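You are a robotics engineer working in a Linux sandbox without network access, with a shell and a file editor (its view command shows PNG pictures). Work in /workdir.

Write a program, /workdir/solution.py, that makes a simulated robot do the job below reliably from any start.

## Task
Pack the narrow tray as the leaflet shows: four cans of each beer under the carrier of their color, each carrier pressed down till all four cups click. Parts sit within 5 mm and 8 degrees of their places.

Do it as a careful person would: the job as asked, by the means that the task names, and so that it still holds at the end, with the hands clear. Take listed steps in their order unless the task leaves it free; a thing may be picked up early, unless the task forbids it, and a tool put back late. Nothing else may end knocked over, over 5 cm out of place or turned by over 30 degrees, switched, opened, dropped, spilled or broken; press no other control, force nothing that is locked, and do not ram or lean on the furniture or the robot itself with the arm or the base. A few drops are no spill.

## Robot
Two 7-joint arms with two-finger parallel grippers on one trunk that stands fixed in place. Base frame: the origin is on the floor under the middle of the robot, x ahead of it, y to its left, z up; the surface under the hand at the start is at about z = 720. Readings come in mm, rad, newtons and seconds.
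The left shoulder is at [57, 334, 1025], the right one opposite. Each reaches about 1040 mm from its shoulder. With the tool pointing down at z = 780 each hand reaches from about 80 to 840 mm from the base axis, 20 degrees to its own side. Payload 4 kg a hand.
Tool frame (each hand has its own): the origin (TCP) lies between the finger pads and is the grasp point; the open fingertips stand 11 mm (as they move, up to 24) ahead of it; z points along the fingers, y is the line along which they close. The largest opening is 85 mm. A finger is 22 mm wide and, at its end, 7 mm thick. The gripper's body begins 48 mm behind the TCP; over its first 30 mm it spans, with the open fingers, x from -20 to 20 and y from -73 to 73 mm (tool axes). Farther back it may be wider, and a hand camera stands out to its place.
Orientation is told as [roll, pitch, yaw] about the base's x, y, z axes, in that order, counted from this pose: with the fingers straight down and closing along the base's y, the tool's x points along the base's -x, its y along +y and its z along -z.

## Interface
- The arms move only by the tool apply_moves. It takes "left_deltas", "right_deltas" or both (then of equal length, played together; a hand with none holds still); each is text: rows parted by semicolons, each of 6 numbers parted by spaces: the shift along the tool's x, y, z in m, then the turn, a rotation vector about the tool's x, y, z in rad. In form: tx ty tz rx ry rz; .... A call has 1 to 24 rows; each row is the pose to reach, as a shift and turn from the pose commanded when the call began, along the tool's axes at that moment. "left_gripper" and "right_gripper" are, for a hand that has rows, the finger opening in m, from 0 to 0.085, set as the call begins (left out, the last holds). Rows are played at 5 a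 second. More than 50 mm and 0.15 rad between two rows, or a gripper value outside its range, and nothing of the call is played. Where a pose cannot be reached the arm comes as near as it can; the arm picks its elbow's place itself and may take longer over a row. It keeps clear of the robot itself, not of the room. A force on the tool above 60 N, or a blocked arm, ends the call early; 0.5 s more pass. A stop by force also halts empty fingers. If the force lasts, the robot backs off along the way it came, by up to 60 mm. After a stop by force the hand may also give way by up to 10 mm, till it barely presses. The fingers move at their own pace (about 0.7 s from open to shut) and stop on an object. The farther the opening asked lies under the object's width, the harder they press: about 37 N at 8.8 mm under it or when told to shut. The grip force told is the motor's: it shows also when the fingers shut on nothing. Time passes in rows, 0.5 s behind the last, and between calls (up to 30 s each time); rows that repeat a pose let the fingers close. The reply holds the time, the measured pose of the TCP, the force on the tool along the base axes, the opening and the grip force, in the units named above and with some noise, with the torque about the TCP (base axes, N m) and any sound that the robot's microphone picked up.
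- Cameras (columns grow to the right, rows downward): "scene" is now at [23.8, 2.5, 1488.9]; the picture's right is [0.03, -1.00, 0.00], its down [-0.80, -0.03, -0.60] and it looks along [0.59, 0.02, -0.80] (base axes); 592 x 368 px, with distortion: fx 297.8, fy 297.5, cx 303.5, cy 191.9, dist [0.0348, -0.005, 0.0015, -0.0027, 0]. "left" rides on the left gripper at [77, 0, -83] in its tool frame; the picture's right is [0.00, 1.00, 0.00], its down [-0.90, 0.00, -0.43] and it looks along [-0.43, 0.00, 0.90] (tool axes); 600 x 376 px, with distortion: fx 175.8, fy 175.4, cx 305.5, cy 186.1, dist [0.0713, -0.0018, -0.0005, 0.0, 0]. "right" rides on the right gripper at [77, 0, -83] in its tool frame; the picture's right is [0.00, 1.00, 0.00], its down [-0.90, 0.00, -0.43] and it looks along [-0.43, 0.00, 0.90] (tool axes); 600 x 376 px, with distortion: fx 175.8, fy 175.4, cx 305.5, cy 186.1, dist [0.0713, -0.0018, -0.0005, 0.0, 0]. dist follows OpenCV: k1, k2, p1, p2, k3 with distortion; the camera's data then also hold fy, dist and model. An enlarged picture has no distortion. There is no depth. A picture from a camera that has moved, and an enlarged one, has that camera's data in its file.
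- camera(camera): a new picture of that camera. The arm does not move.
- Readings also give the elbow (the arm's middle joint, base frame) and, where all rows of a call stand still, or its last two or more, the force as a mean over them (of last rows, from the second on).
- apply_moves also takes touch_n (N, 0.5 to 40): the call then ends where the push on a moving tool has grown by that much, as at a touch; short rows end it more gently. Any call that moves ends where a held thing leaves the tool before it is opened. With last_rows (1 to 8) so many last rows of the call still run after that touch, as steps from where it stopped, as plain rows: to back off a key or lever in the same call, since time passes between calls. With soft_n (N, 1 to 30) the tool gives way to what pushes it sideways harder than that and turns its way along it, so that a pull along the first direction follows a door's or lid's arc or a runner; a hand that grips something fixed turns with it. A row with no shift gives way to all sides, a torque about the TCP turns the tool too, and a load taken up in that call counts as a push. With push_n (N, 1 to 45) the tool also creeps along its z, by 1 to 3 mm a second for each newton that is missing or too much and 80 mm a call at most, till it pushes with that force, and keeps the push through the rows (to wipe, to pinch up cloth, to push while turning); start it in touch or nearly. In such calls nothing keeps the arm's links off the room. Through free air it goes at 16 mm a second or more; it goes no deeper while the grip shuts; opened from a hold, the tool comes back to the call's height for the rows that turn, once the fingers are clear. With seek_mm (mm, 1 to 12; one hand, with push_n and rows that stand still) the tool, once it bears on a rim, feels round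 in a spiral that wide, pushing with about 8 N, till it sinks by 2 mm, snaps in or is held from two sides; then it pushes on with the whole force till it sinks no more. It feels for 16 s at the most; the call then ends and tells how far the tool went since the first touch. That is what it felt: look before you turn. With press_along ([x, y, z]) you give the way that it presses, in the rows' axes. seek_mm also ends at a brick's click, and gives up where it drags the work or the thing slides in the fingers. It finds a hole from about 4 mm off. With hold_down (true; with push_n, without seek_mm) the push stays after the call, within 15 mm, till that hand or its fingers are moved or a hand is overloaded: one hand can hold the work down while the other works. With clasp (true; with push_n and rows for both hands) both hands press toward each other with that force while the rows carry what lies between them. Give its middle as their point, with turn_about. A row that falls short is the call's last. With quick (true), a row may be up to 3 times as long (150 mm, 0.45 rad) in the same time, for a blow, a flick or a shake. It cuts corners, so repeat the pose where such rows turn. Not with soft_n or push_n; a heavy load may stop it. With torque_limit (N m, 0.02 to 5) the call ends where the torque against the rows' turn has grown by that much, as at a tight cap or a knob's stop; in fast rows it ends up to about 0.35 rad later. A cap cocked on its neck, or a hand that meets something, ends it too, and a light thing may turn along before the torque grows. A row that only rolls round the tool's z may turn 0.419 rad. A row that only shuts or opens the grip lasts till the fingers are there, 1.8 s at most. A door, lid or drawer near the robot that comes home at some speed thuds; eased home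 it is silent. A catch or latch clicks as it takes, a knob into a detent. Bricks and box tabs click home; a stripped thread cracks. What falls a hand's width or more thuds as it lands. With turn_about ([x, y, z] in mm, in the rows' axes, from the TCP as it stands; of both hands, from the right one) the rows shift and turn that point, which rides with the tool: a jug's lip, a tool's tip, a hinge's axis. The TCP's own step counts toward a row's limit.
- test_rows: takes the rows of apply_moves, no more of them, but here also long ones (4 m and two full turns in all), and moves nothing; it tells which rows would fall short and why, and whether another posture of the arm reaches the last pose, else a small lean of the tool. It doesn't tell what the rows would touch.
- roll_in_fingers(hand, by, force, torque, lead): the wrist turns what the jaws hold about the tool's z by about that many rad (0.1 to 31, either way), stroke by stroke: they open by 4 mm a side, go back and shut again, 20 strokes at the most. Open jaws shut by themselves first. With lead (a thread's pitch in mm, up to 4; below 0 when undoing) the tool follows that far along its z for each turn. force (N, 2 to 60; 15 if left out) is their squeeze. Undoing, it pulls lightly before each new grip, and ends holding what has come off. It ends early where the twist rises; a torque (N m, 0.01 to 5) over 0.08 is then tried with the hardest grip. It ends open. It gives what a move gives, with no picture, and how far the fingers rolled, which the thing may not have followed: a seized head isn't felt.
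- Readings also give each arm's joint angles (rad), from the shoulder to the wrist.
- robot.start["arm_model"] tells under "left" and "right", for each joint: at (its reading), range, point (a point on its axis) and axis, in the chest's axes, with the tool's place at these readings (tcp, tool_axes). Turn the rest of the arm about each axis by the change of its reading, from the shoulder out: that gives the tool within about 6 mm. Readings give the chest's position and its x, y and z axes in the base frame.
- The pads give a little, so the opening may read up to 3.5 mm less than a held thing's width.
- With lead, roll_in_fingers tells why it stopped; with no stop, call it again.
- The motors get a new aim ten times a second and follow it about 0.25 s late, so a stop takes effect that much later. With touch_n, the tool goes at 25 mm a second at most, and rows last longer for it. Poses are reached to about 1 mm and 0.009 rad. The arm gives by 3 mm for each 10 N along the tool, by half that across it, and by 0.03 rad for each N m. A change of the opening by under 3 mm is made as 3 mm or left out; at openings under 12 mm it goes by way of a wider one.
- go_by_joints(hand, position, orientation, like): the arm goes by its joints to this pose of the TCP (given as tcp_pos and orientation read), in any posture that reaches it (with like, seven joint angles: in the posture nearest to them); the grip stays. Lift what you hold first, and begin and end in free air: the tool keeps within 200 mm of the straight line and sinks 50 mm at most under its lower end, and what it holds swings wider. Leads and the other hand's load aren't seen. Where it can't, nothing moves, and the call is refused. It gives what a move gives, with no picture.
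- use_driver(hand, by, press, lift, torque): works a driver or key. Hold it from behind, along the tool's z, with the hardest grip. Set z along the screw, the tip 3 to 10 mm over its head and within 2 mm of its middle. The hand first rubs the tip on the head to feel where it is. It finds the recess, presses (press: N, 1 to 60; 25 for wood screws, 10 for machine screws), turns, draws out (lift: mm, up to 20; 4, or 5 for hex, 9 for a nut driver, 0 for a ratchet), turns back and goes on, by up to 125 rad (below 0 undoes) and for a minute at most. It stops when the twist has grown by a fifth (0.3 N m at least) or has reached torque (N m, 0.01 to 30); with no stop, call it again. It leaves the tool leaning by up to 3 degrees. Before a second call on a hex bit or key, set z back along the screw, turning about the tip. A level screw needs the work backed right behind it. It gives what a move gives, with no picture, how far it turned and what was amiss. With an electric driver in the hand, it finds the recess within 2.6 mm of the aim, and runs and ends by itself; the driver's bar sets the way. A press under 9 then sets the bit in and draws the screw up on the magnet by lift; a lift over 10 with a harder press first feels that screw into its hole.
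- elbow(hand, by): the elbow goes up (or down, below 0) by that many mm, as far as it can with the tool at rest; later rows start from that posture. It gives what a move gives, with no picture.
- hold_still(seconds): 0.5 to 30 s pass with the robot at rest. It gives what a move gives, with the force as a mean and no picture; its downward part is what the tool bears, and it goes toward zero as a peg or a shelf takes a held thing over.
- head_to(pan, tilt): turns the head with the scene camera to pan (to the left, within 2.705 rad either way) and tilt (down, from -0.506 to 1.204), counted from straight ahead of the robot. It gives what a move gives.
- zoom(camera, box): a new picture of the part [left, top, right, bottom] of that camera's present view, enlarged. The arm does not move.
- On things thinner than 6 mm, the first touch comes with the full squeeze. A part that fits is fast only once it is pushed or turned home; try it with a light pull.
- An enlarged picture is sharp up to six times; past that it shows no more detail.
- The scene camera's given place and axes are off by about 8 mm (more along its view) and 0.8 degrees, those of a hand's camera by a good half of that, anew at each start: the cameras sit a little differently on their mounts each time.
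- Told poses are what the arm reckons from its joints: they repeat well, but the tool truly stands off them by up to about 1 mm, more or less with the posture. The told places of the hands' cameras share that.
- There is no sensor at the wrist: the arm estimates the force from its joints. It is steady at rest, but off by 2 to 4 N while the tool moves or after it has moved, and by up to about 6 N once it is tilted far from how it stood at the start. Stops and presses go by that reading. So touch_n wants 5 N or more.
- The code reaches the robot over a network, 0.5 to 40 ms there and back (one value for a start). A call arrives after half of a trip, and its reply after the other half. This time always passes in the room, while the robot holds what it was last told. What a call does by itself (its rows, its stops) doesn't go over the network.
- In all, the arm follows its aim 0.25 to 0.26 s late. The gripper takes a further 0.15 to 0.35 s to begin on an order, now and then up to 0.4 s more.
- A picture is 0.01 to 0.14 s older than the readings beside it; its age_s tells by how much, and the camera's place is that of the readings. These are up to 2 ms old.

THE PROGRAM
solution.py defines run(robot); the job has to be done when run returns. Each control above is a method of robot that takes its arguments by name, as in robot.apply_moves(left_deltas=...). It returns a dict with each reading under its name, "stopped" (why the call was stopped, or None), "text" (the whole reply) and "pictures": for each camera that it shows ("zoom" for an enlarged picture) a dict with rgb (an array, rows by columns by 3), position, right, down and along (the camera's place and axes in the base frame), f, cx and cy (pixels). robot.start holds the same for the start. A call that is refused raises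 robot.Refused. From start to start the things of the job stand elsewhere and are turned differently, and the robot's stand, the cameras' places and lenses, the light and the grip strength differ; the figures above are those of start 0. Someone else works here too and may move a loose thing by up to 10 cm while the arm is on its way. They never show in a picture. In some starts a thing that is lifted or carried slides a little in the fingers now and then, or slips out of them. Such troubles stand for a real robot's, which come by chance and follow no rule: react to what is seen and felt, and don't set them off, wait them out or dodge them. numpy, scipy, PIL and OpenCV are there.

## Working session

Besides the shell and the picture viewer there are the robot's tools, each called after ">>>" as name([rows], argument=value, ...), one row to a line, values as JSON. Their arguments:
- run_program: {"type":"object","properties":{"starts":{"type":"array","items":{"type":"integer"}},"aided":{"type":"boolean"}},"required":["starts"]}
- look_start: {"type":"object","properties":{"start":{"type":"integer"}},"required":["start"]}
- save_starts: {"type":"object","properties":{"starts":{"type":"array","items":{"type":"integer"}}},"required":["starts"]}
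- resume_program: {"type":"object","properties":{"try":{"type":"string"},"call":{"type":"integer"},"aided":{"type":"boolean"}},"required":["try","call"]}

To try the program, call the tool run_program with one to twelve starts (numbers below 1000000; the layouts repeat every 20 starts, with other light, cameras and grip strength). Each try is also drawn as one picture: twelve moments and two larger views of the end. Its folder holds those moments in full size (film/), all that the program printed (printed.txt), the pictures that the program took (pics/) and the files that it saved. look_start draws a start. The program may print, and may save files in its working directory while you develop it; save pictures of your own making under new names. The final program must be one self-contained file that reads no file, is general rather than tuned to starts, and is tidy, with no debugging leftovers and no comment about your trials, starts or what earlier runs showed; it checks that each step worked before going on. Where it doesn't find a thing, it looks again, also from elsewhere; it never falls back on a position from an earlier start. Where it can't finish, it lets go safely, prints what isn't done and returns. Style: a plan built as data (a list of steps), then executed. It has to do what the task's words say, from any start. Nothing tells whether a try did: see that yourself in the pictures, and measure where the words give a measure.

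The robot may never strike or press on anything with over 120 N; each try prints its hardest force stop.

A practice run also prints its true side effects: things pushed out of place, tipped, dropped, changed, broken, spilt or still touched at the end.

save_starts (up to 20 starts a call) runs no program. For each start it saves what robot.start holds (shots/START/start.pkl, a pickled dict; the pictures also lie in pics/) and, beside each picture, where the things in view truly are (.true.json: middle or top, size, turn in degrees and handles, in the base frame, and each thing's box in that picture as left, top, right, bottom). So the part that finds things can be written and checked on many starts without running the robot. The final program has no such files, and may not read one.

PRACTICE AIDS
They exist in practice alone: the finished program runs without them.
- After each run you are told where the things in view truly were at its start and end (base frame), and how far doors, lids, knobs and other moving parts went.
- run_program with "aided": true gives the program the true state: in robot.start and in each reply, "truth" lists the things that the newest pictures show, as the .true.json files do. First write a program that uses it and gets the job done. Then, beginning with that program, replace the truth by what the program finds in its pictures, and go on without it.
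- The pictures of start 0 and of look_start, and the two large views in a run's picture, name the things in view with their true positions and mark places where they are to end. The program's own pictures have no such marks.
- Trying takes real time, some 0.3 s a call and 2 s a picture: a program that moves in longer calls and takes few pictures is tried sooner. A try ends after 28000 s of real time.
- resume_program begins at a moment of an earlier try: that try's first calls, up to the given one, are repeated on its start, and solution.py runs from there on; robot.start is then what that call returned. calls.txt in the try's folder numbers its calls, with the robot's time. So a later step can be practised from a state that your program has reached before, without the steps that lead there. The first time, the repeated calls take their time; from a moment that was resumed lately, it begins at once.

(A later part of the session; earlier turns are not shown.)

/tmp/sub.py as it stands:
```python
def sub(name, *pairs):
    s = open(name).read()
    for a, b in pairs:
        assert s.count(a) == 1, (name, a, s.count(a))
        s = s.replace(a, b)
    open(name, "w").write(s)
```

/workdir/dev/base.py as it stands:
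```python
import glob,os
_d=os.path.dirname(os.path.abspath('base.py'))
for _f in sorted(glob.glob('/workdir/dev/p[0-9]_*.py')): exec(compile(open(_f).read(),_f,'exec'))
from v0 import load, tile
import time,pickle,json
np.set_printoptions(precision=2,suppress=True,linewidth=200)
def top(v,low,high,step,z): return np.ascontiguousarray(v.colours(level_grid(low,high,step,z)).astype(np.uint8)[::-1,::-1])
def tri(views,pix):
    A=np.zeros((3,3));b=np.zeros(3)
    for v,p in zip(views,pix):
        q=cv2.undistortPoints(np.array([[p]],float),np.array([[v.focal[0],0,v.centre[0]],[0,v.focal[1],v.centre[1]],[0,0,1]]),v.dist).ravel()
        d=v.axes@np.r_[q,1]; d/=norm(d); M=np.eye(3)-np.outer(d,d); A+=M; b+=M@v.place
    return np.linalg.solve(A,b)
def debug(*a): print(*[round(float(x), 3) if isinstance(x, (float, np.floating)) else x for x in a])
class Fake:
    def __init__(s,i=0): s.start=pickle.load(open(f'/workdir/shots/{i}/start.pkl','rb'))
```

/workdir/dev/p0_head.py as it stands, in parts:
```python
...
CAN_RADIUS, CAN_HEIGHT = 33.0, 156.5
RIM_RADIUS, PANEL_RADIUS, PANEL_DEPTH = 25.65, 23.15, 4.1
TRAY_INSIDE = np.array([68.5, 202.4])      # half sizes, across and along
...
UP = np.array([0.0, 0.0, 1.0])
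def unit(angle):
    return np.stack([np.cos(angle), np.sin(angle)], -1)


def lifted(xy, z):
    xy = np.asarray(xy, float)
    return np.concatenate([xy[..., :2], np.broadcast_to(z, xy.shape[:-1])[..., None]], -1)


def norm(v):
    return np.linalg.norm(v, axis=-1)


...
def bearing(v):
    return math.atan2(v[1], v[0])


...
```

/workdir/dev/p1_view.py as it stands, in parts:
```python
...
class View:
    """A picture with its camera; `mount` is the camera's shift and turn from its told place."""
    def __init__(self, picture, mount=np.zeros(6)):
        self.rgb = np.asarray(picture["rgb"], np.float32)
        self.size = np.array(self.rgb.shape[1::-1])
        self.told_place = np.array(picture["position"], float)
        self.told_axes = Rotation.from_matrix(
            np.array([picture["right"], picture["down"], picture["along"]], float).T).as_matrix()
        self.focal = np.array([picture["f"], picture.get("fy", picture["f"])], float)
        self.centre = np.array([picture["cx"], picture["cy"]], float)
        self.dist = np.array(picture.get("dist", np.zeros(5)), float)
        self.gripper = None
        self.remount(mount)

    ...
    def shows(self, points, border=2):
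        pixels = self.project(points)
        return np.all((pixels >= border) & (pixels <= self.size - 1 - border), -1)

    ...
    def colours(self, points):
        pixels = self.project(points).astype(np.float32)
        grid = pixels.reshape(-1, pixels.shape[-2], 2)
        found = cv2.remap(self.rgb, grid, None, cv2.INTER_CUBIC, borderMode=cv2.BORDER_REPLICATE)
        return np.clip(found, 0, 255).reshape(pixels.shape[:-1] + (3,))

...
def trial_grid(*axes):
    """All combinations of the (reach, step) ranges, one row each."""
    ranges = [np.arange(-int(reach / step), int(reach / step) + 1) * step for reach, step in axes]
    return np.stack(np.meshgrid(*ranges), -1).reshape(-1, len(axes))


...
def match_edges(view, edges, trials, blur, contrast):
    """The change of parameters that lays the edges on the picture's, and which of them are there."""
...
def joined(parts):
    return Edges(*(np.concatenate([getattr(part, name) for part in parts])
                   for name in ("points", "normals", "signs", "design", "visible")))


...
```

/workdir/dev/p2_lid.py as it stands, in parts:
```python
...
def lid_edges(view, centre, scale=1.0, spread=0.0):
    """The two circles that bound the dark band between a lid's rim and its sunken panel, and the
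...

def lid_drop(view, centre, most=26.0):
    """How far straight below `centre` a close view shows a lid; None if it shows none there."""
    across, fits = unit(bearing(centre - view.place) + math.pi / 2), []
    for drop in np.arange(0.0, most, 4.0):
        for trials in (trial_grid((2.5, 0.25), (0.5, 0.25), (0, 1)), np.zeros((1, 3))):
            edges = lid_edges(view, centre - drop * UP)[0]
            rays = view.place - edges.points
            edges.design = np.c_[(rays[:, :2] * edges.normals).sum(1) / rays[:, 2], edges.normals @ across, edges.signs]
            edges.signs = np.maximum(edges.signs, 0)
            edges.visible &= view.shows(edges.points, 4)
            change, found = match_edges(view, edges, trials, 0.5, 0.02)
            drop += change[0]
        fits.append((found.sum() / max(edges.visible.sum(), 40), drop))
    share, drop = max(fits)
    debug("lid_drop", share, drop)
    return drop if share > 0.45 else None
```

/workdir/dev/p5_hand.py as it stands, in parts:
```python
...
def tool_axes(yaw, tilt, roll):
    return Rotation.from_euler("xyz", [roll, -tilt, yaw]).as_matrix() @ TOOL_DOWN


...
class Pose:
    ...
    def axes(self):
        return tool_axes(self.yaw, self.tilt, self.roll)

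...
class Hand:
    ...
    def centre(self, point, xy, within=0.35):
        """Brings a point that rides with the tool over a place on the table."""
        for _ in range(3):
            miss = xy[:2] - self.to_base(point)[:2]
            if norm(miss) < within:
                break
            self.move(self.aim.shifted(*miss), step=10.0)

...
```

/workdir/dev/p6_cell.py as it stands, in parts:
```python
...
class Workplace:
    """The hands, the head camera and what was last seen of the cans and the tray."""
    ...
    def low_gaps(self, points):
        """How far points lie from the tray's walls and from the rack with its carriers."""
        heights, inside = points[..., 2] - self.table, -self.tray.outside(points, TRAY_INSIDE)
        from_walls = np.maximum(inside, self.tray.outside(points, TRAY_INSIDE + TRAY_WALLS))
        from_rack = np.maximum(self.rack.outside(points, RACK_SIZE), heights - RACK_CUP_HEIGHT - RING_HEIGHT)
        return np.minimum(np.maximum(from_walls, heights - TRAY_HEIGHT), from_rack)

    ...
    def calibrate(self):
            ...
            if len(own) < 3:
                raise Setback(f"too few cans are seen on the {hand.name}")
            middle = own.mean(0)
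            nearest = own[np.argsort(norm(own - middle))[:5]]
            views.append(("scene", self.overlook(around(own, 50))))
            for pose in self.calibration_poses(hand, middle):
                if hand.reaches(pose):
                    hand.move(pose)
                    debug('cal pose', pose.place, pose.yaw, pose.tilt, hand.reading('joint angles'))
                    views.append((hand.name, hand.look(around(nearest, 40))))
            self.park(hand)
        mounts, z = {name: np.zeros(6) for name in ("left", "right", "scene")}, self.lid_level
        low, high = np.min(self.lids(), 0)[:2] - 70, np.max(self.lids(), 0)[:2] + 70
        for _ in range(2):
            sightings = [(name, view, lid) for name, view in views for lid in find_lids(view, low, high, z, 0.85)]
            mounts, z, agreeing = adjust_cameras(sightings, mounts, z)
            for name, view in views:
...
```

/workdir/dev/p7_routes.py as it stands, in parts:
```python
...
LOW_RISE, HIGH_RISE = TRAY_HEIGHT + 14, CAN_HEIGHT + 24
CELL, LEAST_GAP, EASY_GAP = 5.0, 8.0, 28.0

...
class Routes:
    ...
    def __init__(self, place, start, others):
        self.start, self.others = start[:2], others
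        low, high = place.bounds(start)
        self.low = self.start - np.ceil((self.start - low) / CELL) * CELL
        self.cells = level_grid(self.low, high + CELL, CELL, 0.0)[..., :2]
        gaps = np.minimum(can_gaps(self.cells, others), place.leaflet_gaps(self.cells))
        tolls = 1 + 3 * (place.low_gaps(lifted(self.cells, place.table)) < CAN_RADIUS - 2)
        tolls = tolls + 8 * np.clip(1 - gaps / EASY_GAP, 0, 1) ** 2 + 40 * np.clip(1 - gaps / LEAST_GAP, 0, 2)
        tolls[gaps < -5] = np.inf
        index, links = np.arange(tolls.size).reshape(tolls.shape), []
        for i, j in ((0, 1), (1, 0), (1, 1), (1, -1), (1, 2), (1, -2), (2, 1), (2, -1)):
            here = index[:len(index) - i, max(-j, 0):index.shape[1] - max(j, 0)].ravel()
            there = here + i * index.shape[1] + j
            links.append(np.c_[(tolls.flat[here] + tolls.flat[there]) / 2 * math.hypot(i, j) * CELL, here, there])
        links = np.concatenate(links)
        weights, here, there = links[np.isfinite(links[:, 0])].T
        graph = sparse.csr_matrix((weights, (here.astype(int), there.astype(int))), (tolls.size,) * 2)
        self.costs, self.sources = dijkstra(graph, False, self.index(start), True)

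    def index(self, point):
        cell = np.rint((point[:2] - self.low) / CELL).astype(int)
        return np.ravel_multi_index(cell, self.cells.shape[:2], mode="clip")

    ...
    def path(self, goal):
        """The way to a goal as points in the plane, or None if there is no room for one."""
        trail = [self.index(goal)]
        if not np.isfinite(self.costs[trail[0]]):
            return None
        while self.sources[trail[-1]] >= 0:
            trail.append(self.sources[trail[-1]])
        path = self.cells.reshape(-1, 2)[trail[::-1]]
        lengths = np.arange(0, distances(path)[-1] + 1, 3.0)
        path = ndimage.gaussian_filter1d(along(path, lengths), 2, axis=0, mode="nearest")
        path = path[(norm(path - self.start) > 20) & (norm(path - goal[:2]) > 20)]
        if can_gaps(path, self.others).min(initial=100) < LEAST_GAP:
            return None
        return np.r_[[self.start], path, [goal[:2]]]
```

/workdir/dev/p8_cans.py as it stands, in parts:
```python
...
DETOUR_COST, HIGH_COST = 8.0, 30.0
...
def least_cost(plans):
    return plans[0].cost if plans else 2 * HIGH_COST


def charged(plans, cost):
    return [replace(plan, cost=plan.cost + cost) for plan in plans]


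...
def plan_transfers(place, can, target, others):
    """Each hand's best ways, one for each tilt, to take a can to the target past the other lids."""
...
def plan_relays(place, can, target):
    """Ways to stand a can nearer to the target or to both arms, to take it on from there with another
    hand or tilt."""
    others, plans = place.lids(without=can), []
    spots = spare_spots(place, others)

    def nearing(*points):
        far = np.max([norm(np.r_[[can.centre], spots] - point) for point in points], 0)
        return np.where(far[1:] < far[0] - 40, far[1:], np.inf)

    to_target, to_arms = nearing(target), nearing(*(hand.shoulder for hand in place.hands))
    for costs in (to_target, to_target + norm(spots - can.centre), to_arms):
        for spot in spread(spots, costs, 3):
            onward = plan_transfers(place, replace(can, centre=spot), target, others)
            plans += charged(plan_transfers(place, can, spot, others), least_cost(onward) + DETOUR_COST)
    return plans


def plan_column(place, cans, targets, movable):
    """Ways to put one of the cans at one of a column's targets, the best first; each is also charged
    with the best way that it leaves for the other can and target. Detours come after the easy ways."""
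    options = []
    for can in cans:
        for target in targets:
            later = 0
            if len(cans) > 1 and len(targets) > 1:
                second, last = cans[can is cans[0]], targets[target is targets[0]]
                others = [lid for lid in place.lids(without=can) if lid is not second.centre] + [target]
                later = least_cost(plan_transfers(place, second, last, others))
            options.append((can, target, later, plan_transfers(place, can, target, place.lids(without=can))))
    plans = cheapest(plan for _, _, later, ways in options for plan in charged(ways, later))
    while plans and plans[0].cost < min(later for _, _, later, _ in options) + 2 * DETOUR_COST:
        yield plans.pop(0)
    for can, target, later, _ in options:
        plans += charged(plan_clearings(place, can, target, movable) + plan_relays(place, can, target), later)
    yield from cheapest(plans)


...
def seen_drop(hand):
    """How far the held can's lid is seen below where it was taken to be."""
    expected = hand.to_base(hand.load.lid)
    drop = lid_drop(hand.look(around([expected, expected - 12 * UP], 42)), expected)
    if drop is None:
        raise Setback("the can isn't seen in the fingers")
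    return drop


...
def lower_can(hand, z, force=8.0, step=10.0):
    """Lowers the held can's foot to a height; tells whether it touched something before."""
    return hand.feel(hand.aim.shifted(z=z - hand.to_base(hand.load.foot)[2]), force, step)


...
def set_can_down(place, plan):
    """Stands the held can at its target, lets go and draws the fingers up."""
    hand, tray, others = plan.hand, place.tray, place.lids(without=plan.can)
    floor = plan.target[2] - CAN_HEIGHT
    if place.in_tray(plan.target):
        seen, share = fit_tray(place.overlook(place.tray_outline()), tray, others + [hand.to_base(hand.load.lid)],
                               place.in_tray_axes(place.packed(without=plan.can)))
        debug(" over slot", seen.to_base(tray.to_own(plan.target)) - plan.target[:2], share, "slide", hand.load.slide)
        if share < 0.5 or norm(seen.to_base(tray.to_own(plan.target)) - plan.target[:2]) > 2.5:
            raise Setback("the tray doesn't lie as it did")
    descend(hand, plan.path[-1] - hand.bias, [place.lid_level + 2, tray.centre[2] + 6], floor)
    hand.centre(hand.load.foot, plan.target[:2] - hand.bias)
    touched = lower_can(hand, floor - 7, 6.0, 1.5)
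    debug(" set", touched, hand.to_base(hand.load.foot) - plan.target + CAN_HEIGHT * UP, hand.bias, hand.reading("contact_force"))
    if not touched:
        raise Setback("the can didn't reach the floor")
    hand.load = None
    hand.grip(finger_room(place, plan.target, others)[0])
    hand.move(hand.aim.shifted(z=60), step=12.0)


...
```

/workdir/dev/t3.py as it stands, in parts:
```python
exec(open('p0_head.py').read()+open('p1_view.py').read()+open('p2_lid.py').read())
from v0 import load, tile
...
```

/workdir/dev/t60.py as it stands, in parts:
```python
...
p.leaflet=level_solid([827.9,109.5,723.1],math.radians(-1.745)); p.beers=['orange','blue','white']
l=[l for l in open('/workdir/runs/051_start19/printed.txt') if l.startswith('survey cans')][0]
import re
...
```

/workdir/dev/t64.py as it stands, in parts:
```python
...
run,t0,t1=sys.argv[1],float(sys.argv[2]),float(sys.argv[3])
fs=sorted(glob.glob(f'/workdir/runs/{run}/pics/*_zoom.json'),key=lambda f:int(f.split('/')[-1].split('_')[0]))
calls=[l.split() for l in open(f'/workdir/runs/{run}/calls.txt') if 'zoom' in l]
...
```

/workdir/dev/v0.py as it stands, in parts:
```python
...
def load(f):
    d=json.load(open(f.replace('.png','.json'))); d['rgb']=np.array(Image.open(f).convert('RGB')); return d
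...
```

View /tmp/m.png

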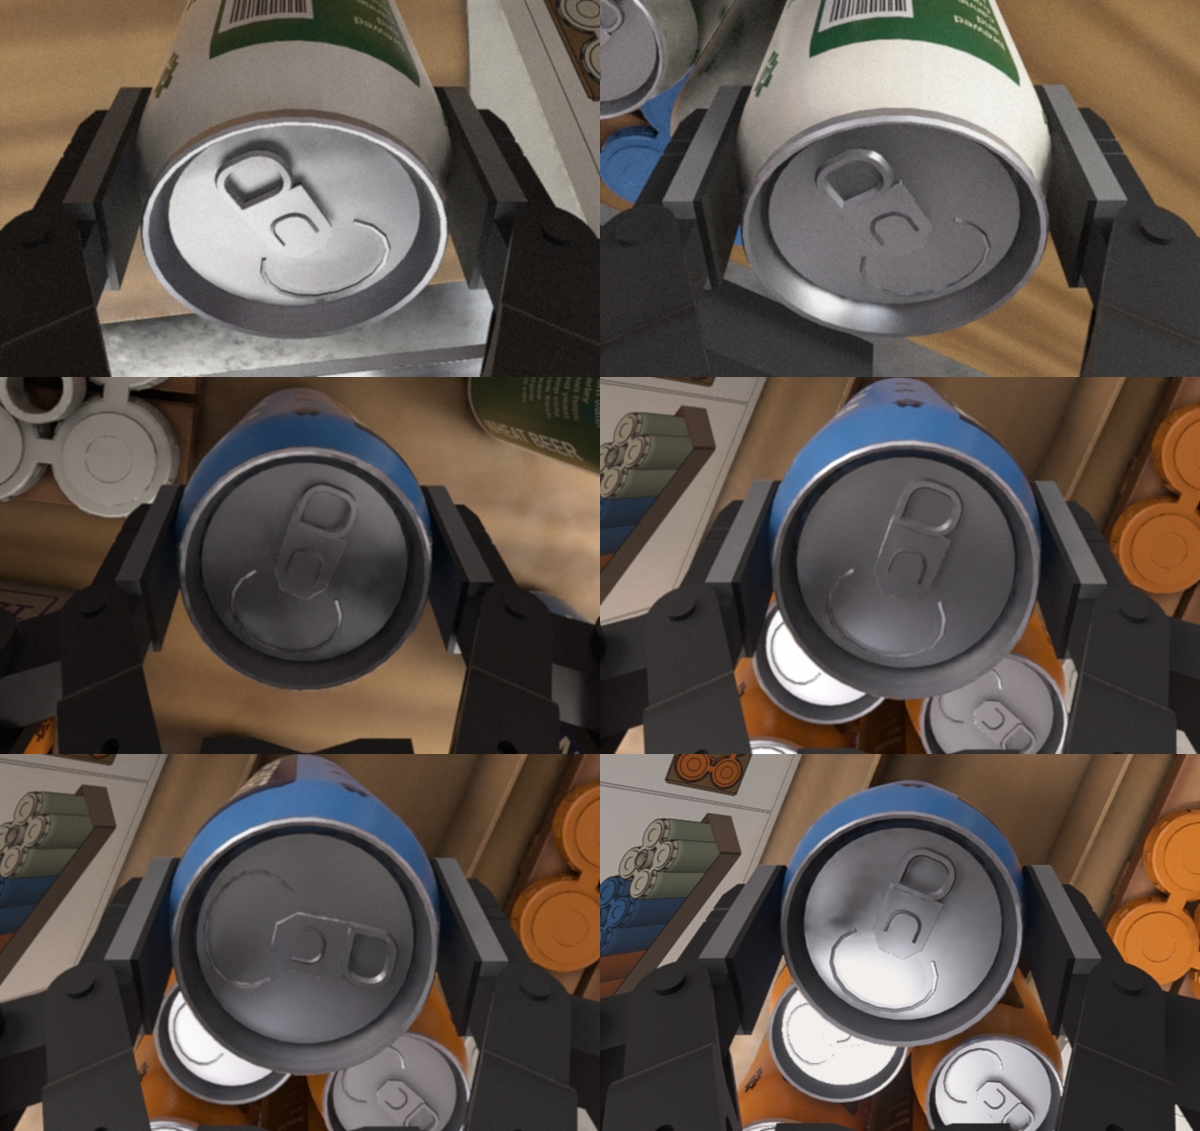

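```bash
cd /workdir/dev; cat > t65.py <<'EOF'
exec(open('base.py').read())
import re,sys
samples=[]
for run in sorted(glob.glob('/workdir/runs/0[345]*')):
    try: lines=open(run+'/printed.txt').read().split('\n')
    except: continue
    cal=[l for l in lines if l.startswith('CAL')]
    if len(cal)!=1 or not any(l.startswith('lid_drop') for l in lines): continue
    C=eval(cal[0][4:].replace('np.float64',''))
    fs=sorted(glob.glob(run+'/pics/*_zoom.json'),key=lambda f:int(f.split('/')[-1].split('_')[0]))
    fs=[f for f in fs if json.load(open(f))['position'][2]<1400]
    k=sum(l.startswith('cal pose') for l in lines)
    if not k: continue
    hands=Workplace(Fake(0)).hands; n=0; first=None
    for l in lines:
        if l.startswith('plan '):
            h=0 if l.split()[1]=='left' else 1
            m=re.search(r'yaws (\S+) (\S+) tilt (\S+) rise \d+ \[(.*?)\]',l)
            if not m: break
            off=np.array(m[4].split(),float); ax=tool_axes(math.radians(float(m[1])),math.radians(float(m[3])),0.0)
            lid=(off@ax)*[1,0,1]; k+=1; idx=0; tilt=float(m[3])
        elif l.startswith(('lying','stand','lay ')): break
        elif l.startswith('lid_drop') and k<len(fs):
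            v=View(load(fs[k].replace('.json','.png')),np.array(C[2][h])); 
            o,A=hands[h].lens_on_tool; axes=v.told_axes@A.T; place=v.told_place-axes@o
            samples.append(dict(f=fs[k].replace('.json','.png'),mount=np.array(C[2][h]),place=place,axes=axes,lid=lid,old=tuple(map(float,l.split()[1:3])),idx=idx,tilt=tilt)); k+=1; idx+=1; n+=1
    print(run,n,flush=True)
pickle.dump(samples,open('/tmp/drops.pkl','wb')); print(len(samples))
EOF
python3 t65.py | tail -50; sed -n 1,60p p1_view.py
```

```text
/workdir/runs/031_start60 27
/workdir/runs/031_start61 26
/workdir/runs/031_start62 24
/workdir/runs/031_start63 24
/workdir/runs/031_start64 3
/workdir/runs/031_start65 24
/workdir/runs/031_start66 27
/workdir/runs/031_start67 27
/workdir/runs/046_start80 24
/workdir/runs/046_start81 24
/workdir/runs/046_start82 28
/workdir/runs/046_start83 25
/workdir/runs/046_start84 26
/workdir/runs/046_start85 24
/workdir/runs/046_start86 24
/workdir/runs/046_start87 26
/workdir/runs/051_start10 26
/workdir/runs/051_start19 18
/workdir/runs/056_start30 28
/workdir/runs/056_start37 25
/workdir/runs/056_start39 106
/workdir/runs/056_start59 114
700

# ---------------------------------------------------------------- pictures

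class View:
    """A picture with its camera; `mount` is the camera's shift and turn from its told place."""

    def __init__(self, picture, mount=np.zeros(6)):
        self.rgb = np.asarray(picture["rgb"], np.float32)
        self.size = np.array(self.rgb.shape[1::-1])
        self.told_place = np.array(picture["position"], float)
        self.told_axes = Rotation.from_matrix(
            np.array([picture["right"], picture["down"], picture["along"]], float).T).as_matrix()
        self.focal = np.array([picture["f"], picture.get("fy", picture["f"])], float)
        self.centre = np.array([picture["cx"], picture["cy"]], float)
        self.dist = np.array(picture.get("dist", np.zeros(5)), float)
        self.gripper = None
        self.remount(mount)

    def remount(self, mount):
        self.place = self.told_place + self.told_axes @ mount[:3]
        self.axes = self.told_axes @ Rotation.from_rotvec(mount[3:]).as_matrix()

    def project(self, points):
        local = (np.asarray(points, float) - self.place) @ self.axes
        depth = np.maximum(local[..., 2], 1e-3)
        x, y = np.clip(local[..., 0] / depth, -3, 3), np.clip(local[..., 1] / depth, -3, 3)
        k1, k2, p1, p2, k3 = self.dist
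        r = x * x + y * y
        gain = 1 + r * (k1 + r * (k2 + r * k3))
        bent = np.stack([x * gain + 2 * p1 * x * y + p2 * (r + 2 * x * x),
                         y * gain + p1 * (r + 2 * y * y) + 2 * p2 * x * y], -1)
        return np.where(r[..., None] < 6, bent * self.focal + self.centre, -1e4)

    def shows(self, points, border=2):
        pixels = self.project(points)
        return np.all((pixels >= border) & (pixels <= self.size - 1 - border), -1)

    def sees(self, points, lids=()):
        """Which points are in the picture, hidden neither by the cans under these lids nor by the
        camera's own gripper."""
        clear, rays = self.shows(points, 4), self.place - points
        for lid in lids:
            ends = np.clip((lid[2] - np.array([[CAN_HEIGHT], [0]]) - points[:, 2]) / rays[:, 2], 0, 1)
            along = ((lid - points)[:, :2] * rays[:, :2]).sum(1) / np.maximum(norm(rays[:, :2]) ** 2, 1e-6)
            nearest = points + np.clip(along, *ends)[:, None] * rays
            clear &= (norm((nearest - lid)[:, :2]) > CAN_RADIUS + 1.5) | (points[:, 2] > lid[2] - 10)
        if self.gripper:
            place, axes, boxes = self.gripper
            starts, rays = (points - place) @ axes, rays @ axes + 1e-9
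            for box in boxes:
                cuts = (box[:, None] + np.array([-3, 3])[:, None, None] - starts) / rays
                clear &= np.maximum(cuts.min(0).max(1), 0) > np.minimum(cuts.max(0).min(1), 1)
        return clear

    def colours(self, points):
        pixels = self.project(points).astype(np.float32)
        grid = pixels.reshape(-1, pixels.shape[-2], 2)
        found = cv2.remap(self.rgb, grid, None, cv2.INTER_CUBIC, borderMode=cv2.BORDER_REPLICATE)
        return np.clip(found, 0, 255).reshape(pixels.shape[:-1] + (3,))
```

```bash
cd /workdir/dev; cat > t66.py <<'EOF'
exec(open('base.py').read())
S=pickle.load(open('/tmp/drops.pkl','rb'))
from PIL import Image
rows=[]
for s in [s for s in S if s['idx']==0 and s['old'][0]>0.8][::45][:6]+[s for s in S if s['old'][0]<0.52][:6]:
    v=View(load(s['f']),s['mount']); c=s['place']+s['axes']@s['lid']-s['old'][1]*UP*(s['old'][0]>.6)
    a=bearing(v.place-c)+np.linspace(0,2*math.pi,400); r=np.arange(18,32,0.1)
    pts=lifted(c[:2]+unit(a)[None]*r[:,None,None],c[2]); im=v.colours(pts).astype(np.uint8)
    for R in (25.65,27.0): im[int((R-18)/.1),::10]=(255,0,0)
    rows.append(im); print(s['f'][14:],s['old'],s['tilt'],s['idx'])
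Image.fromarray(np.concatenate([np.concatenate(rows[i:i+3],1) for i in range(0,12,3)],0)).save('/tmp/m.png')
EOF
python3 t66.py
```

```text
031_start60/pics/078_zoom.png (0.851, 0.458) 0.0 0
031_start63/pics/273_zoom.png (0.803, -0.801) 0.0 0
031_start67/pics/493_zoom.png (0.986, 0.024) 0.0 0
046_start83/pics/467_zoom.png (1.0, 0.039) 0.0 0
046_start87/pics/408_zoom.png (1.0, -0.196) 0.0 0
056_start37/pics/298_zoom.png (0.917, 0.579) 8.0 0
051_start19/pics/372_zoom.png (0.306, -0.517) 25.0 1
056_start30/pics/489_zoom.png (0.351, -0.703) 0.0 1
056_start39/pics/224_zoom.png (0.467, 10.709) -20.0 1
056_start39/pics/1309_zoom.png (0.5, 2.06) -14.0 1
056_start59/pics/213_zoom.png (0.5, 7.765) -20.0 1
056_start59/pics/380_zoom.png (0.489, 1.07) -14.0 1
```

View /tmp/m.png

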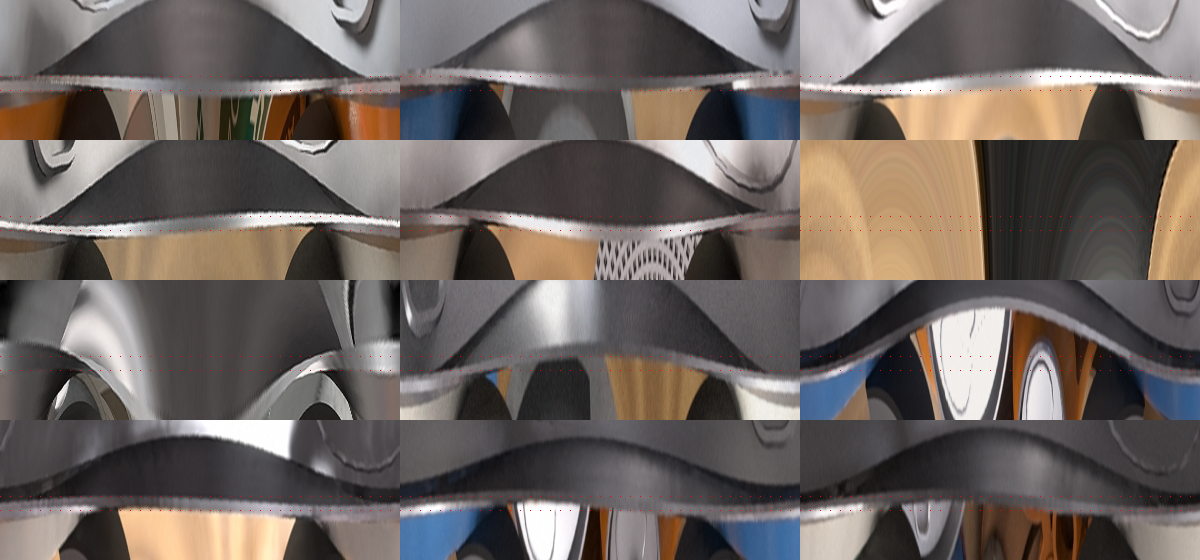

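```bash
cd /workdir/dev; cat > t67.py <<'EOF'
exec(open('base.py').read())
import sys
def debug(*a): pass
S=pickle.load(open('/tmp/drops.pkl','rb'))
LIP=float(sys.argv[1]); FREE=float(sys.argv[2])
def new_drop(view, centre, most=26.0):
    fits=[]
    for drop in np.arange(0.0, most, 4.0):
        lid = centre - drop * UP
        for trials in (trial_grid((FREE, 0.5), (FREE, 0.5), (2.5, 0.5)), np.zeros((1, 3))):
            inner = lid_edges(view, lid)[0]
            edges = joined([inner, lid_edges(view, lid, LIP / RIM_RADIUS)[0]])
            rays = view.place - edges.points
            edges.design = np.c_[edges.normals, -(rays[:, :2] * edges.normals).sum(1) / rays[:, 2]]
            edges.signs = 0*edges.signs
            edges.visible[120:180]=True; edges.visible[180:]=False
            edges.visible &= view.shows(edges.points, 4)
            change, found = match_edges(view, edges, trials, 0.35, 0.02)
            lid = lid + change
        fits.append((found.sum() / max(edges.visible.sum(), 40), centre[2]-lid[2], *(lid-centre)[:2]))
    return sorted(fits)[::-1]
out=[]
t=time.time()
sel=[s for i,s in enumerate(S) if s['old'][0]<0.72 or abs(s['old'][1])>2 or i%6==0]
for s in sel:
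    v=View(load(s['f']),s['mount']); c=s['place']+s['axes']@s['lid']
    f=new_drop(v,c); other=max([x[0] for x in f if abs(x[1]-f[0][1])>3],default=0)
    out.append((f[0][0],other,f[0][1],s['old'][1],s['old'][0]))
    if f[0][0]<0.65 or abs(f[0][1]-s['old'][1])>1.5 or abs(f[0][1])>2.5: print(s['f'][14:],s['tilt'],s['idx'],s['old'],np.array(f[0]),round(other,2))
out=np.array(out); print(len(out),'t',(time.time()-t)/len(out),'share pct',np.percentile(out[:,0],[2,5,10,50]),'other',np.percentile(out[:,1],[50,90,100]),'diff',np.percentile(out[:,2]-out[:,3],[5,25,50,75,95]))
EOF
python3 t67.py 27.0 1.5
```

```text
031_start60/pics/376_zoom.png 14.0 0 (0.882, 0.328) [0.59 0.46 1.51 1.07] 0.24
031_start61/pics/123_zoom.png 0.0 1 (0.974, -0.626) [ 0.64 -1.38  0.35  0.13] 0.23
031_start62/pics/082_zoom.png 8.0 1 (0.972, 0.613) [0.57 0.47 0.01 0.51] 0.31
031_start62/pics/193_zoom.png 0.0 1 (0.838, 0.463) [ 0.6  -1.14 -0.94  0.65] 0.22
031_start62/pics/254_zoom.png 0.0 1 (0.949, 5.741) [0.78 6.42 0.68 0.02] 0.33
031_start62/pics/289_zoom.png 8.0 1 (0.943, -0.096) [0.58 0.38 1.05 0.5 ] 0.33
031_start62/pics/354_zoom.png 25.0 1 (0.562, 0.285) [ 0.42  0.98 -0.45  0.74] 0.22
031_start62/pics/384_zoom.png 8.0 1 (0.934, 8.751) [0.72 8.14 0.   0.73] 0.25
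031_start63/pics/176_zoom.png 0.0 1 (0.865, 4.179) [ 0.73  4.01  0.06 -0.36] 0.21
031_start66/pics/323_zoom.png 0.0 0 (0.919, 2.392) [0.77 0.78 0.54 0.41] 0.26
031_start66/pics/326_zoom.png 0.0 1 (0.803, 2.06) [ 0.75  0.07 -0.11  1.13] 0.31
031_start66/pics/394_zoom.png 8.0 1 (0.986, 9.741) [0.67 8.92 0.33 0.16] 0.27
031_start66/pics/429_zoom.png 0.0 1 (0.973, 0.497) [0.62 0.76 0.58 1.08] 0.28
031_start67/pics/086_zoom.png 0.0 1 (1.0, 0.045) [ 0.63 -0.82  0.16  0.23] 0.21
031_start67/pics/340_zoom.png 8.0 0 (0.714, -0.514) [ 0.56 -0.11 -1.03 -0.79] 0.25
031_start67/pics/344_zoom.png 8.0 1 (0.972, 6.762) [ 0.67  6.42  0.04 -1.32] 0.29
046_start80/pics/373_zoom.png 14.0 0 (0.941, -0.577) [ 0.48 -0.92 -0.68  0.19] 0.19
046_start82/pics/155_zoom.png 14.0 0 (0.853, -0.264) [ 0.63 -0.14 -0.56 -0.62] 0.26
046_start82/pics/269_zoom.png 20.0 0 (0.758, 1.557) [ 0.55 -0.24  0.23 -0.37] 0.23
046_start82/pics/436_zoom.png 25.0 1 (0.562, 0.025) [ 0.48  0.74 -0.97  0.95] 0.22
046_start82/pics/464_zoom.png 20.0 0 (0.941, 0.075) [ 0.51  0.55 -0.55 -1.03] 0.26
046_start83/pics/316_zoom.png 0.0 1 (0.908, 2.693) [ 0.69  2.5  -0.52 -0.47] 0.33
046_start83/pics/382_zoom.png 0.0 1 (0.988, 11.314) [ 0.76 11.51  0.74  0.06] 0.32
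046_start84/pics/264_zoom.png 0.0 1 (0.936, -0.065) [ 0.31 -2.38  2.03 -1.79] 0.24
046_start84/pics/367_zoom.png 25.0 1 (0.719, 0.01) [ 0.45  0.44 -0.7   1.68] 0.19
046_start86/pics/227_zoom.png 0.0 1 (0.959, 4.198) [0.74 3.29 0.45 0.57] 0.26
046_start86/pics/425_zoom.png 0.0 1 (1.0, 4.21) [ 0.66  3.25 -0.46  0.74] 0.3
046_start87/pics/114_zoom.png 0.0 1 (0.946, 0.973) [ 0.66 -0.99 -0.43  0.39] 0.22
046_start87/pics/312_zoom.png 0.0 1 (0.959, -0.099) [0.65 0.79 0.41 0.11] 0.3
046_start87/pics/340_zoom.png 8.0 0 (0.714, -0.021) [ 0.56  0.43 -1.09 -0.98] 0.23
051_start10/pics/086_zoom.png 0.0 1 (0.946, 0.795) [ 0.63 -0.03  0.61  0.58] 0.28
051_start10/pics/387_zoom.png 8.0 1 (0.886, 1.469) [0.52 0.81 0.28 0.83] 0.25
051_start19/pics/163_zoom.png 20.0 1 (0.781, 0.305) [ 0.52 -0.08  0.33  0.38] 0.23
051_start19/pics/197_zoom.png 14.0 1 (0.897, 2.762) [ 0.59  2.39 -0.71 -0.6 ] 0.33
051_start19/pics/265_zoom.png 8.0 1 (0.853, -0.167) [ 0.51 -1.18 -1.14 -0.99] 0.32
051_start19/pics/372_zoom.png 25.0 1 (0.306, -0.517) [ 0.37 -0.73  0.28 -0.23] 0.27
056_start30/pics/205_zoom.png 0.0 1 (0.885, 2.46) [ 0.69  2.58 -0.81  1.17] 0.22
056_start30/pics/270_zoom.png 0.0 0 (0.974, -0.012) [ 0.6  -0.47 -0.8   0.16] 0.24
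056_start30/pics/275_zoom.png 0.0 1 (0.716, -0.132) [ 0.62 -0.6   0.53 -0.84] 0.24
056_start37/pics/087_zoom.png 0.0 1 (0.987, 0.867) [0.62 0.55 0.07 0.27] 0.21
056_start37/pics/199_zoom.png 8.0 0 (0.871, 0.021) [ 0.27 22.01 -2.    1.93] 0.25
056_start37/pics/298_zoom.png 8.0 0 (0.917, 0.579) [ 0.15 11.2   0.67 -1.87] 0.11
056_start37/pics/403_zoom.png -25.0 0 (0.808, 0.437) [ 0.18 -2.79 -1.22 -0.73] 0.18
056_start39/pics/078_zoom.png 8.0 0 (0.986, 0.715) [ 0.54 -0.14 -0.78  0.32] 0.22
056_start39/pics/177_zoom.png 14.0 0 (0.897, 0.074) [ 0.56  0.18  0.99 -0.18] 0.25
056_start39/pics/224_zoom.png -20.0 1 (0.467, 10.709) [ 0.85  8.57 -0.19 -0.55] 0.36
056_start39/pics/746_zoom.png 8.0 0 (0.986, 0.061) [ 0.56 -0.52 -1.08  0.36] 0.24
056_start39/pics/1091_zoom.png 14.0 1 (0.956, -0.099) [ 0.56 -0.1   0.93  0.49] 0.18
056_start39/pics/1273_zoom.png 14.0 0 (0.926, 1.187) [ 0.52 -0.76 -0.56  0.57] 0.29
056_start39/pics/1309_zoom.png -14.0 1 (0.5, 2.06) [ 0.75 -0.86 -0.81 -0.4 ] 0.32
056_start39/pics/1360_zoom.png 20.0 0 (0.924, 0.859) [ 0.51 -0.74 -1.04  0.3 ] 0.22
056_start39/pics/1612_zoom.png -8.0 0 (0.878, -0.787) [ 0.63  0.09 -0.09 -0.17] 0.36
056_start59/pics/213_zoom.png -20.0 1 (0.5, 7.765) [ 0.65 -0.2  -0.38 -0.89] 0.34
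056_start59/pics/407_zoom.png 8.0 0 (0.917, 0.506) [ 0.55  0.08 -0.31  0.75] 0.17
056_start59/pics/1032_zoom.png 14.0 0 (0.926, -0.089) [ 0.57 -0.24  0.69  0.71] 0.24
056_start59/pics/1198_zoom.png 20.0 0 (0.818, -0.378) [ 0.55 -0.64 -1.49  0.51] 0.22
056_start59/pics/1274_zoom.png 14.0 0 (0.926, -0.262) [0.59 0.31 0.81 0.82] 0.21
056_start59/pics/1361_zoom.png 20.0 0 (0.848, 0.155) [ 0.52 -0.38 -0.77  0.55] 0.2
056_start59/pics/1543_zoom.png 20.0 0 (0.879, 0.729) [ 0.52 -0.43 -1.01  0.51] 0.23
056_start59/pics/1629_zoom.png 20.0 0 (0.833, -0.032) [0.53 0.97 0.56 0.09] 0.28
145 t 0.06715971025927313 share pct [0.31 0.48 0.52 0.7 ] other [0.26 0.35 0.42] diff [-1.92 -0.67 -0.23  0.2   0.87]
```

```bash
cd /workdir/dev; cat > t68.py <<'EOF'
exec(open('base.py').read())
import sys
def debug(*a): pass
S=[s for s in pickle.load(open('/tmp/drops.pkl','rb')) if '056_start37' not in s['f']]
def new_drop(view, centre, LIP, FREE, blur, pol, contrast, most=26.0):
    fits=[]
    for drop in np.arange(0.0, most, 4.0):
        lid = centre - drop * UP
        for trials in (trial_grid((FREE, 0.5), (FREE, 0.5), (2.5, 0.5)), np.zeros((1, 3))):
            inner = lid_edges(view, lid)[0]
            edges = joined([inner, lid_edges(view, lid, LIP / RIM_RADIUS)[0]])
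            rays = view.place - edges.points
            edges.design = np.c_[edges.normals, -(rays[:, :2] * edges.normals).sum(1) / rays[:, 2]]
            edges.signs[60*pol:] = 0
            edges.visible[120:180]=edges.visible[:60] if pol==1 else True; edges.visible[180:]=False
            edges.visible &= view.shows(edges.points, 4)
            change, found = match_edges(view, edges, trials, blur, contrast)
            lid = lid + change
        fits.append((found.sum() / max(edges.visible.sum(), 40), centre[2]-lid[2], *(lid-centre)[:2]))
    return sorted(fits)[::-1]
pairs=[(a,b) for a,b in zip(S,S[1:]) if a['idx']==0 and b['idx']==1]
pairs=[p for i,p in enumerate(pairs) if p[1]['old'][0]<0.72 or i%6==0]
V={s['f']:View(load(s['f']),s['mount']) for p in pairs for s in p}
old=np.array([[s['old'] for s in p] for p in pairs]); d=old[:,1,1]-old[:,0,1]; print('old',np.percentile(old[...,0],[0,2,5,10,50]),np.percentile(d,[0,5,25,50,75]),np.percentile(old[:,0,1],[0,5,50,95,100]))
for cfg in [(27.0,1.5,0.5,0,0.02),(26.8,1.5,0.5,0,0.02),(27.2,1.5,0.5,0,0.02),(27.0,1.5,0.5,1,0.02),(27.0,1.5,0.35,1,0.02),(27.0,1.5,0.35,0,0.012),(27.0,1.5,0.42,0,0.012),(27.0,1.5,0.25,0,0.012)]:
    out=[]
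    for p in pairs:
        row=[]
        for s in p:
            f=new_drop(V[s['f']],s['place']+s['axes']@s['lid'],*cfg); row.append((f[0][0],f[0][1],max([x[0] for x in f if abs(x[1]-f[0][1])>3],default=0)))
        out.append(row)
    o=np.array(out); d=o[:,1,1]-o[:,0,1]
    print(cfg,'share',np.percentile(o[...,0],[0,2,5,10,50]),'slide',np.percentile(d,[0,5,25,50,75]),'first',np.percentile(o[:,0,1],[0,5,50,95,100]),'other',np.percentile(o[...,2],[50,100]),'margin',np.percentile(o[...,0]-o[...,2],[0,5]),flush=True)
EOF
python3 t68.py
```

```text
old [0.31 0.48 0.55 0.7  0.92] [-0.95 -0.48 -0.19  0.02  0.44] [-0.78 -0.33  0.04  1.23  1.73]
(27.0, 1.5, 0.5, 0, 0.02) share [0.23 0.46 0.52 0.55 0.69] slide [-15.28  -0.44  -0.18  -0.02   0.21] first [-1.33 -0.72  0.08  0.97 13.37] other [0.28 0.44] margin [0.   0.22]
(26.8, 1.5, 0.5, 0, 0.02) share [0.26 0.5  0.51 0.54 0.64] slide [-5.01 -0.67 -0.3  -0.03  0.26] first [-1.57 -0.77  0.02  1.42  2.89] other [0.28 0.41] margin [0.06 0.2 ]
(27.2, 1.5, 0.5, 0, 0.02) share [0.26 0.43 0.51 0.58 0.74] slide [-2.87 -0.72 -0.32 -0.08  0.17] first [-1.12 -0.59  0.32  1.08  1.98] other [0.27 0.46] margin [0.03 0.21]
(27.0, 1.5, 0.5, 1, 0.02) share [0.38 0.46 0.5  0.56 0.71] slide [-0.86 -0.32 -0.06 -0.01  0.04] first [-1.71 -0.93  0.07  0.75  1.63] other [0.23 0.47] margin [0.15 0.23]
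(27.0, 1.5, 0.35, 1, 0.02) share [0.27 0.34 0.46 0.55 0.77] slide [-1.07 -0.28 -0.07  0.    0.05] first [-2.47 -0.98  0.09  0.88  1.65] other [0.21 0.41] margin [0.09 0.23]
(27.0, 1.5, 0.35, 0, 0.012) share [0.33 0.42 0.47 0.51 0.72] slide [-4.49 -0.73 -0.22 -0.06  0.27] first [-1.5  -0.82  0.11  1.08  2.4 ] other [0.28 0.46] margin [0.05 0.18]
(27.0, 1.5, 0.42, 0, 0.012) share [0.3  0.46 0.49 0.56 0.73] slide [-6.44 -0.55 -0.31 -0.05  0.25] first [-1.36 -0.78  0.12  0.83  4.1 ] other [0.28 0.43] margin [0.06 0.2 ]
(27.0, 1.5, 0.25, 0, 0.012) share [0.31 0.35 0.44 0.47 0.6 ] slide [-0.87 -0.75 -0.21  0.03  0.54] first [-1.51 -0.9   0.05  0.91  2.38] other [0.28 0.46] margin [0.06 0.13]
```

```bash
cd /workdir/dev; sed -i 's/^for cfg in .*/for cfg in [(27.15,1.5,0.5,1,0.02),(27.3,1.5,0.5,1,0.02),(27.15,1.5,0.42,1,0.012),(27.15,1.5,0.5,1,0.012),(27.15,1.0,0.5,1,0.012),(27.15,2,0.5,1,0.008)]:/' t68.py; cat >> t68.py <<'EOF'
for p,r in zip(pairs,o):
    if r[:,0].min()<0.55 or p[1]['old'][0]<0.6: print(p[1]['f'][14:],p[1]['tilt'],p[0]['old'],p[1]['old'],r.ravel())
EOF
python3 t68.py
```

```text
old [0.31 0.48 0.55 0.7  0.92] [-0.95 -0.48 -0.19  0.02  0.44] [-0.78 -0.33  0.04  1.23  1.73]
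(27.15, 1.5, 0.5, 1, 0.02) share [0.33 0.46 0.51 0.6  0.76] slide [-0.94 -0.29 -0.06 -0.01  0.05] first [-1.8  -0.96  0.13  0.86  1.81] other [0.24 0.48] margin [0.11 0.25]
(27.3, 1.5, 0.5, 1, 0.02) share [0.34 0.44 0.53 0.64 0.8 ] slide [-0.39 -0.27 -0.06 -0.    0.06] first [-0.99 -0.86  0.19  0.96  1.88] other [0.24 0.51] margin [0.12 0.28]
(27.15, 1.5, 0.42, 1, 0.012) share [0.26 0.42 0.47 0.63 0.8 ] slide [-1.06 -0.24 -0.09 -0.02  0.07] first [-2.18 -0.96  0.16  0.97  1.79] other [0.28 0.46] margin [0.03 0.21]
(27.15, 1.5, 0.5, 1, 0.012) share [0.33 0.45 0.5  0.61 0.76] slide [-1.07 -0.26 -0.06 -0.01  0.05] first [-1.85 -0.96  0.13  0.86  1.72] other [0.28 0.48] margin [0.12 0.24]
(27.15, 1.0, 0.5, 1, 0.012) share [0.29 0.45 0.49 0.61 0.76] slide [-27.26  -0.62  -0.08  -0.01   0.04] first [-1.   -0.71  0.15  1.08 27.11] other [0.28 0.48] margin [0.04 0.23]
(27.15, 2, 0.5, 1, 0.008) share [0.36 0.44 0.5  0.61 0.76] slide [-1.19 -0.29 -0.06 -0.    0.05] first [-1.19 -0.96  0.13  0.86  1.86] other [0.31 0.48] margin [0.12 0.19]
031_start62/pics/354_zoom.png 25.0 (0.844, 0.011) (0.562, 0.285) [0.5  1.04 0.28 0.55 0.77 0.25]
046_start82/pics/436_zoom.png 25.0 (0.788, 0.367) (0.562, 0.025) [0.51 0.39 0.27 0.58 0.71 0.33]
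046_start84/pics/264_zoom.png 0.0 (1.0, -0.098) (0.936, -0.065) [ 0.39 -1.19  0.27  0.54 -0.24  0.26]
046_start84/pics/367_zoom.png 25.0 (0.766, 0.036) (0.719, 0.01) [0.46 1.86 0.3  0.43 0.67 0.29]
051_start19/pics/372_zoom.png 25.0 (0.734, -0.389) (0.306, -0.517) [ 0.45 -1.05  0.26  0.36 -1.37  0.24]
056_start30/pics/489_zoom.png 0.0 (0.868, -0.362) (0.351, -0.703) [0.77 0.18 0.3  0.61 0.22 0.42]
056_start39/pics/224_zoom.png -20.0 (0.783, 0.589) (0.467, 10.709) [ 0.82 -0.01  0.48  0.79  8.74  0.39]
056_start39/pics/1309_zoom.png -14.0 (0.729, 0.958) (0.5, 2.06) [ 0.81 -0.5   0.44  0.74 -0.81  0.31]
056_start59/pics/213_zoom.png -20.0 (0.787, 0.461) (0.5, 7.765) [0.81 0.41 0.44 0.79 0.   0.43]
056_start59/pics/251_zoom.png -20.0 (0.773, 0.478) (0.582, 1.433) [0.79 0.81 0.48 0.71 0.58 0.35]
056_start59/pics/380_zoom.png -14.0 (0.833, -0.03) (0.489, 1.07) [0.77 0.36 0.38 0.66 0.2  0.36]
056_start59/pics/1604_zoom.png 20.0 (0.848, 0.261) (0.864, 0.078) [0.47 0.22 0.34 0.48 0.14 0.36]
```

```bash
cd /workdir/dev; mkdir -p old/v52 && cp p*.py old/v52/; cat /tmp/sub.py; cat > /tmp/e1.py <<'EOF'
exec(open('/tmp/sub.py').read())
s=open('p2_lid.py').read()
s=s[:s.index('def lid_drop')]+'''def lid_drop(view, centre, most=26.0):
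    """How far below `centre` a close view shows a lid; None if it shows none there."""
    fits = []
    for drop in np.arange(0.0, most, 4.0):
        lid = centre - drop * UP
        for trials in (trial_grid((1.5, 0.5), (1.5, 0.5), (2.5, 0.5)), np.zeros((1, 3))):
            band, lip = lid_edges(view, lid)[0], lid_edges(view, lid, LIP_RADIUS / RIM_RADIUS)[0]
            edges = joined([replace(band, signs=np.maximum(band.signs, 0)),
                            replace(lip, signs=0 * lip.signs, visible=lip.visible & (lip.signs > 0))])
            rays = edges.points - view.place
            edges.design = np.c_[edges.normals, -(rays[:, :2] * edges.normals).sum(1) / rays[:, 2]]
            edges.visible &= view.shows(edges.points, 4)
            change, found = match_edges(view, edges, trials, 0.5, 0.02)
            lid = lid + change
        fits.append((found.sum() / max(edges.visible.sum(), 60), centre[2] - lid[2]))
    share, drop = max(fits)
    debug("lid_drop", share, drop)
    return drop if share > 0.3 else None
'''
open('p2_lid.py','w').write(s)
sub('p0_head.py',("RIM_RADIUS, PANEL_RADIUS, PANEL_DEPTH = 25.65, 23.15, 4.1","LIP_RADIUS, RIM_RADIUS, PANEL_RADIUS, PANEL_DEPTH = 27.3, 25.65, 23.15, 4.1"))
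sub('p7_routes.py',
 ("CELL, LEAST_GAP, EASY_GAP = 5.0, 8.0, 28.0","CELL, LEAST_GAP, EASY_GAP, EASY_REACH = 5.0, 8.0, 28.0, 690.0"),
 ("""    cans and mostly over level ground, so that it lands on its foot if it slips.\"\"\"""","""    cans, in reach and mostly over level ground, so that it lands on its foot if it slips.\"\"\""""),
 ("""        tolls = 1 + 3 * (place.low_gaps(lifted(self.cells, place.table)) < CAN_RADIUS - 2)
""","""        far = np.min([norm(self.cells - hand.shoulder[:2]) for hand in place.hands], 0)
        tolls = 1 + 3 * (place.low_gaps(lifted(self.cells, place.table)) < CAN_RADIUS - 2)
        tolls = tolls + np.maximum(far - EASY_REACH, 0) / 10
"""),
 ("min(initial=100) < LEAST_GAP:","min(initial=100) < LEAST_GAP - 2:"))
sub('p8_cans.py',
 ("""    touched = lower_can(hand, floor - 7, 6.0, 1.5)""","""    touched = lower_can(hand, floor - 7 - max(hand.load.slide, 0), 6.0, 1.5)"""),
 ("""            plans += charged(plan_transfers(place, can, spot, others), least_cost(onward) + DETOUR_COST)
""","""            if onward or costs is to_arms:
                plans += charged(plan_transfers(place, can, spot, others), least_cost(onward) + DETOUR_COST)
"""),
 ("""                later = least_cost(plan_transfers(place, second, last, others))
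""","""                later = least_cost(plan_transfers(place, second, last, others) or charged(
                    plan_transfers(place, replace(second, centre=last), last, others), 2 * DETOUR_COST))
"""))
EOF
python3 /tmp/e1.py; ls /workdir/shots/19 /workdir/shots/19/pics; python3 -c "
import json;d=json.load(open('/workdir/shots/19/pics/000_scene.true.json'));print(json.dumps(d)[:1800])"
```

```text
def sub(name, *pairs):
    s = open(name).read()
    for a, b in pairs:
        assert s.count(a) == 1, (name, a, s.count(a))
        s = s.replace(a, b)
    open(name, "w").write(s)
/workdir/shots/19:
pics
start.pkl

/workdir/shots/19/pics:
000_left.json
000_left.png
000_right.json
000_right.png
000_scene.json
000_scene.pngTraceback (most recent call last):
  File "<string>", line 2, in <module>
    import json;d=json.load(open('/workdir/shots/19/pics/000_scene.true.json'));print(json.dumps(d)[:1800])
                            ~~~~^^^^^^^^^^^^^^^^^^^^^^^^^^^^^^^^^^^^^^^^^^^^^^
FileNotFoundError: [Errno 2] No such file or directory: '/workdir/shots/19/pics/000_scene.true.json'
```

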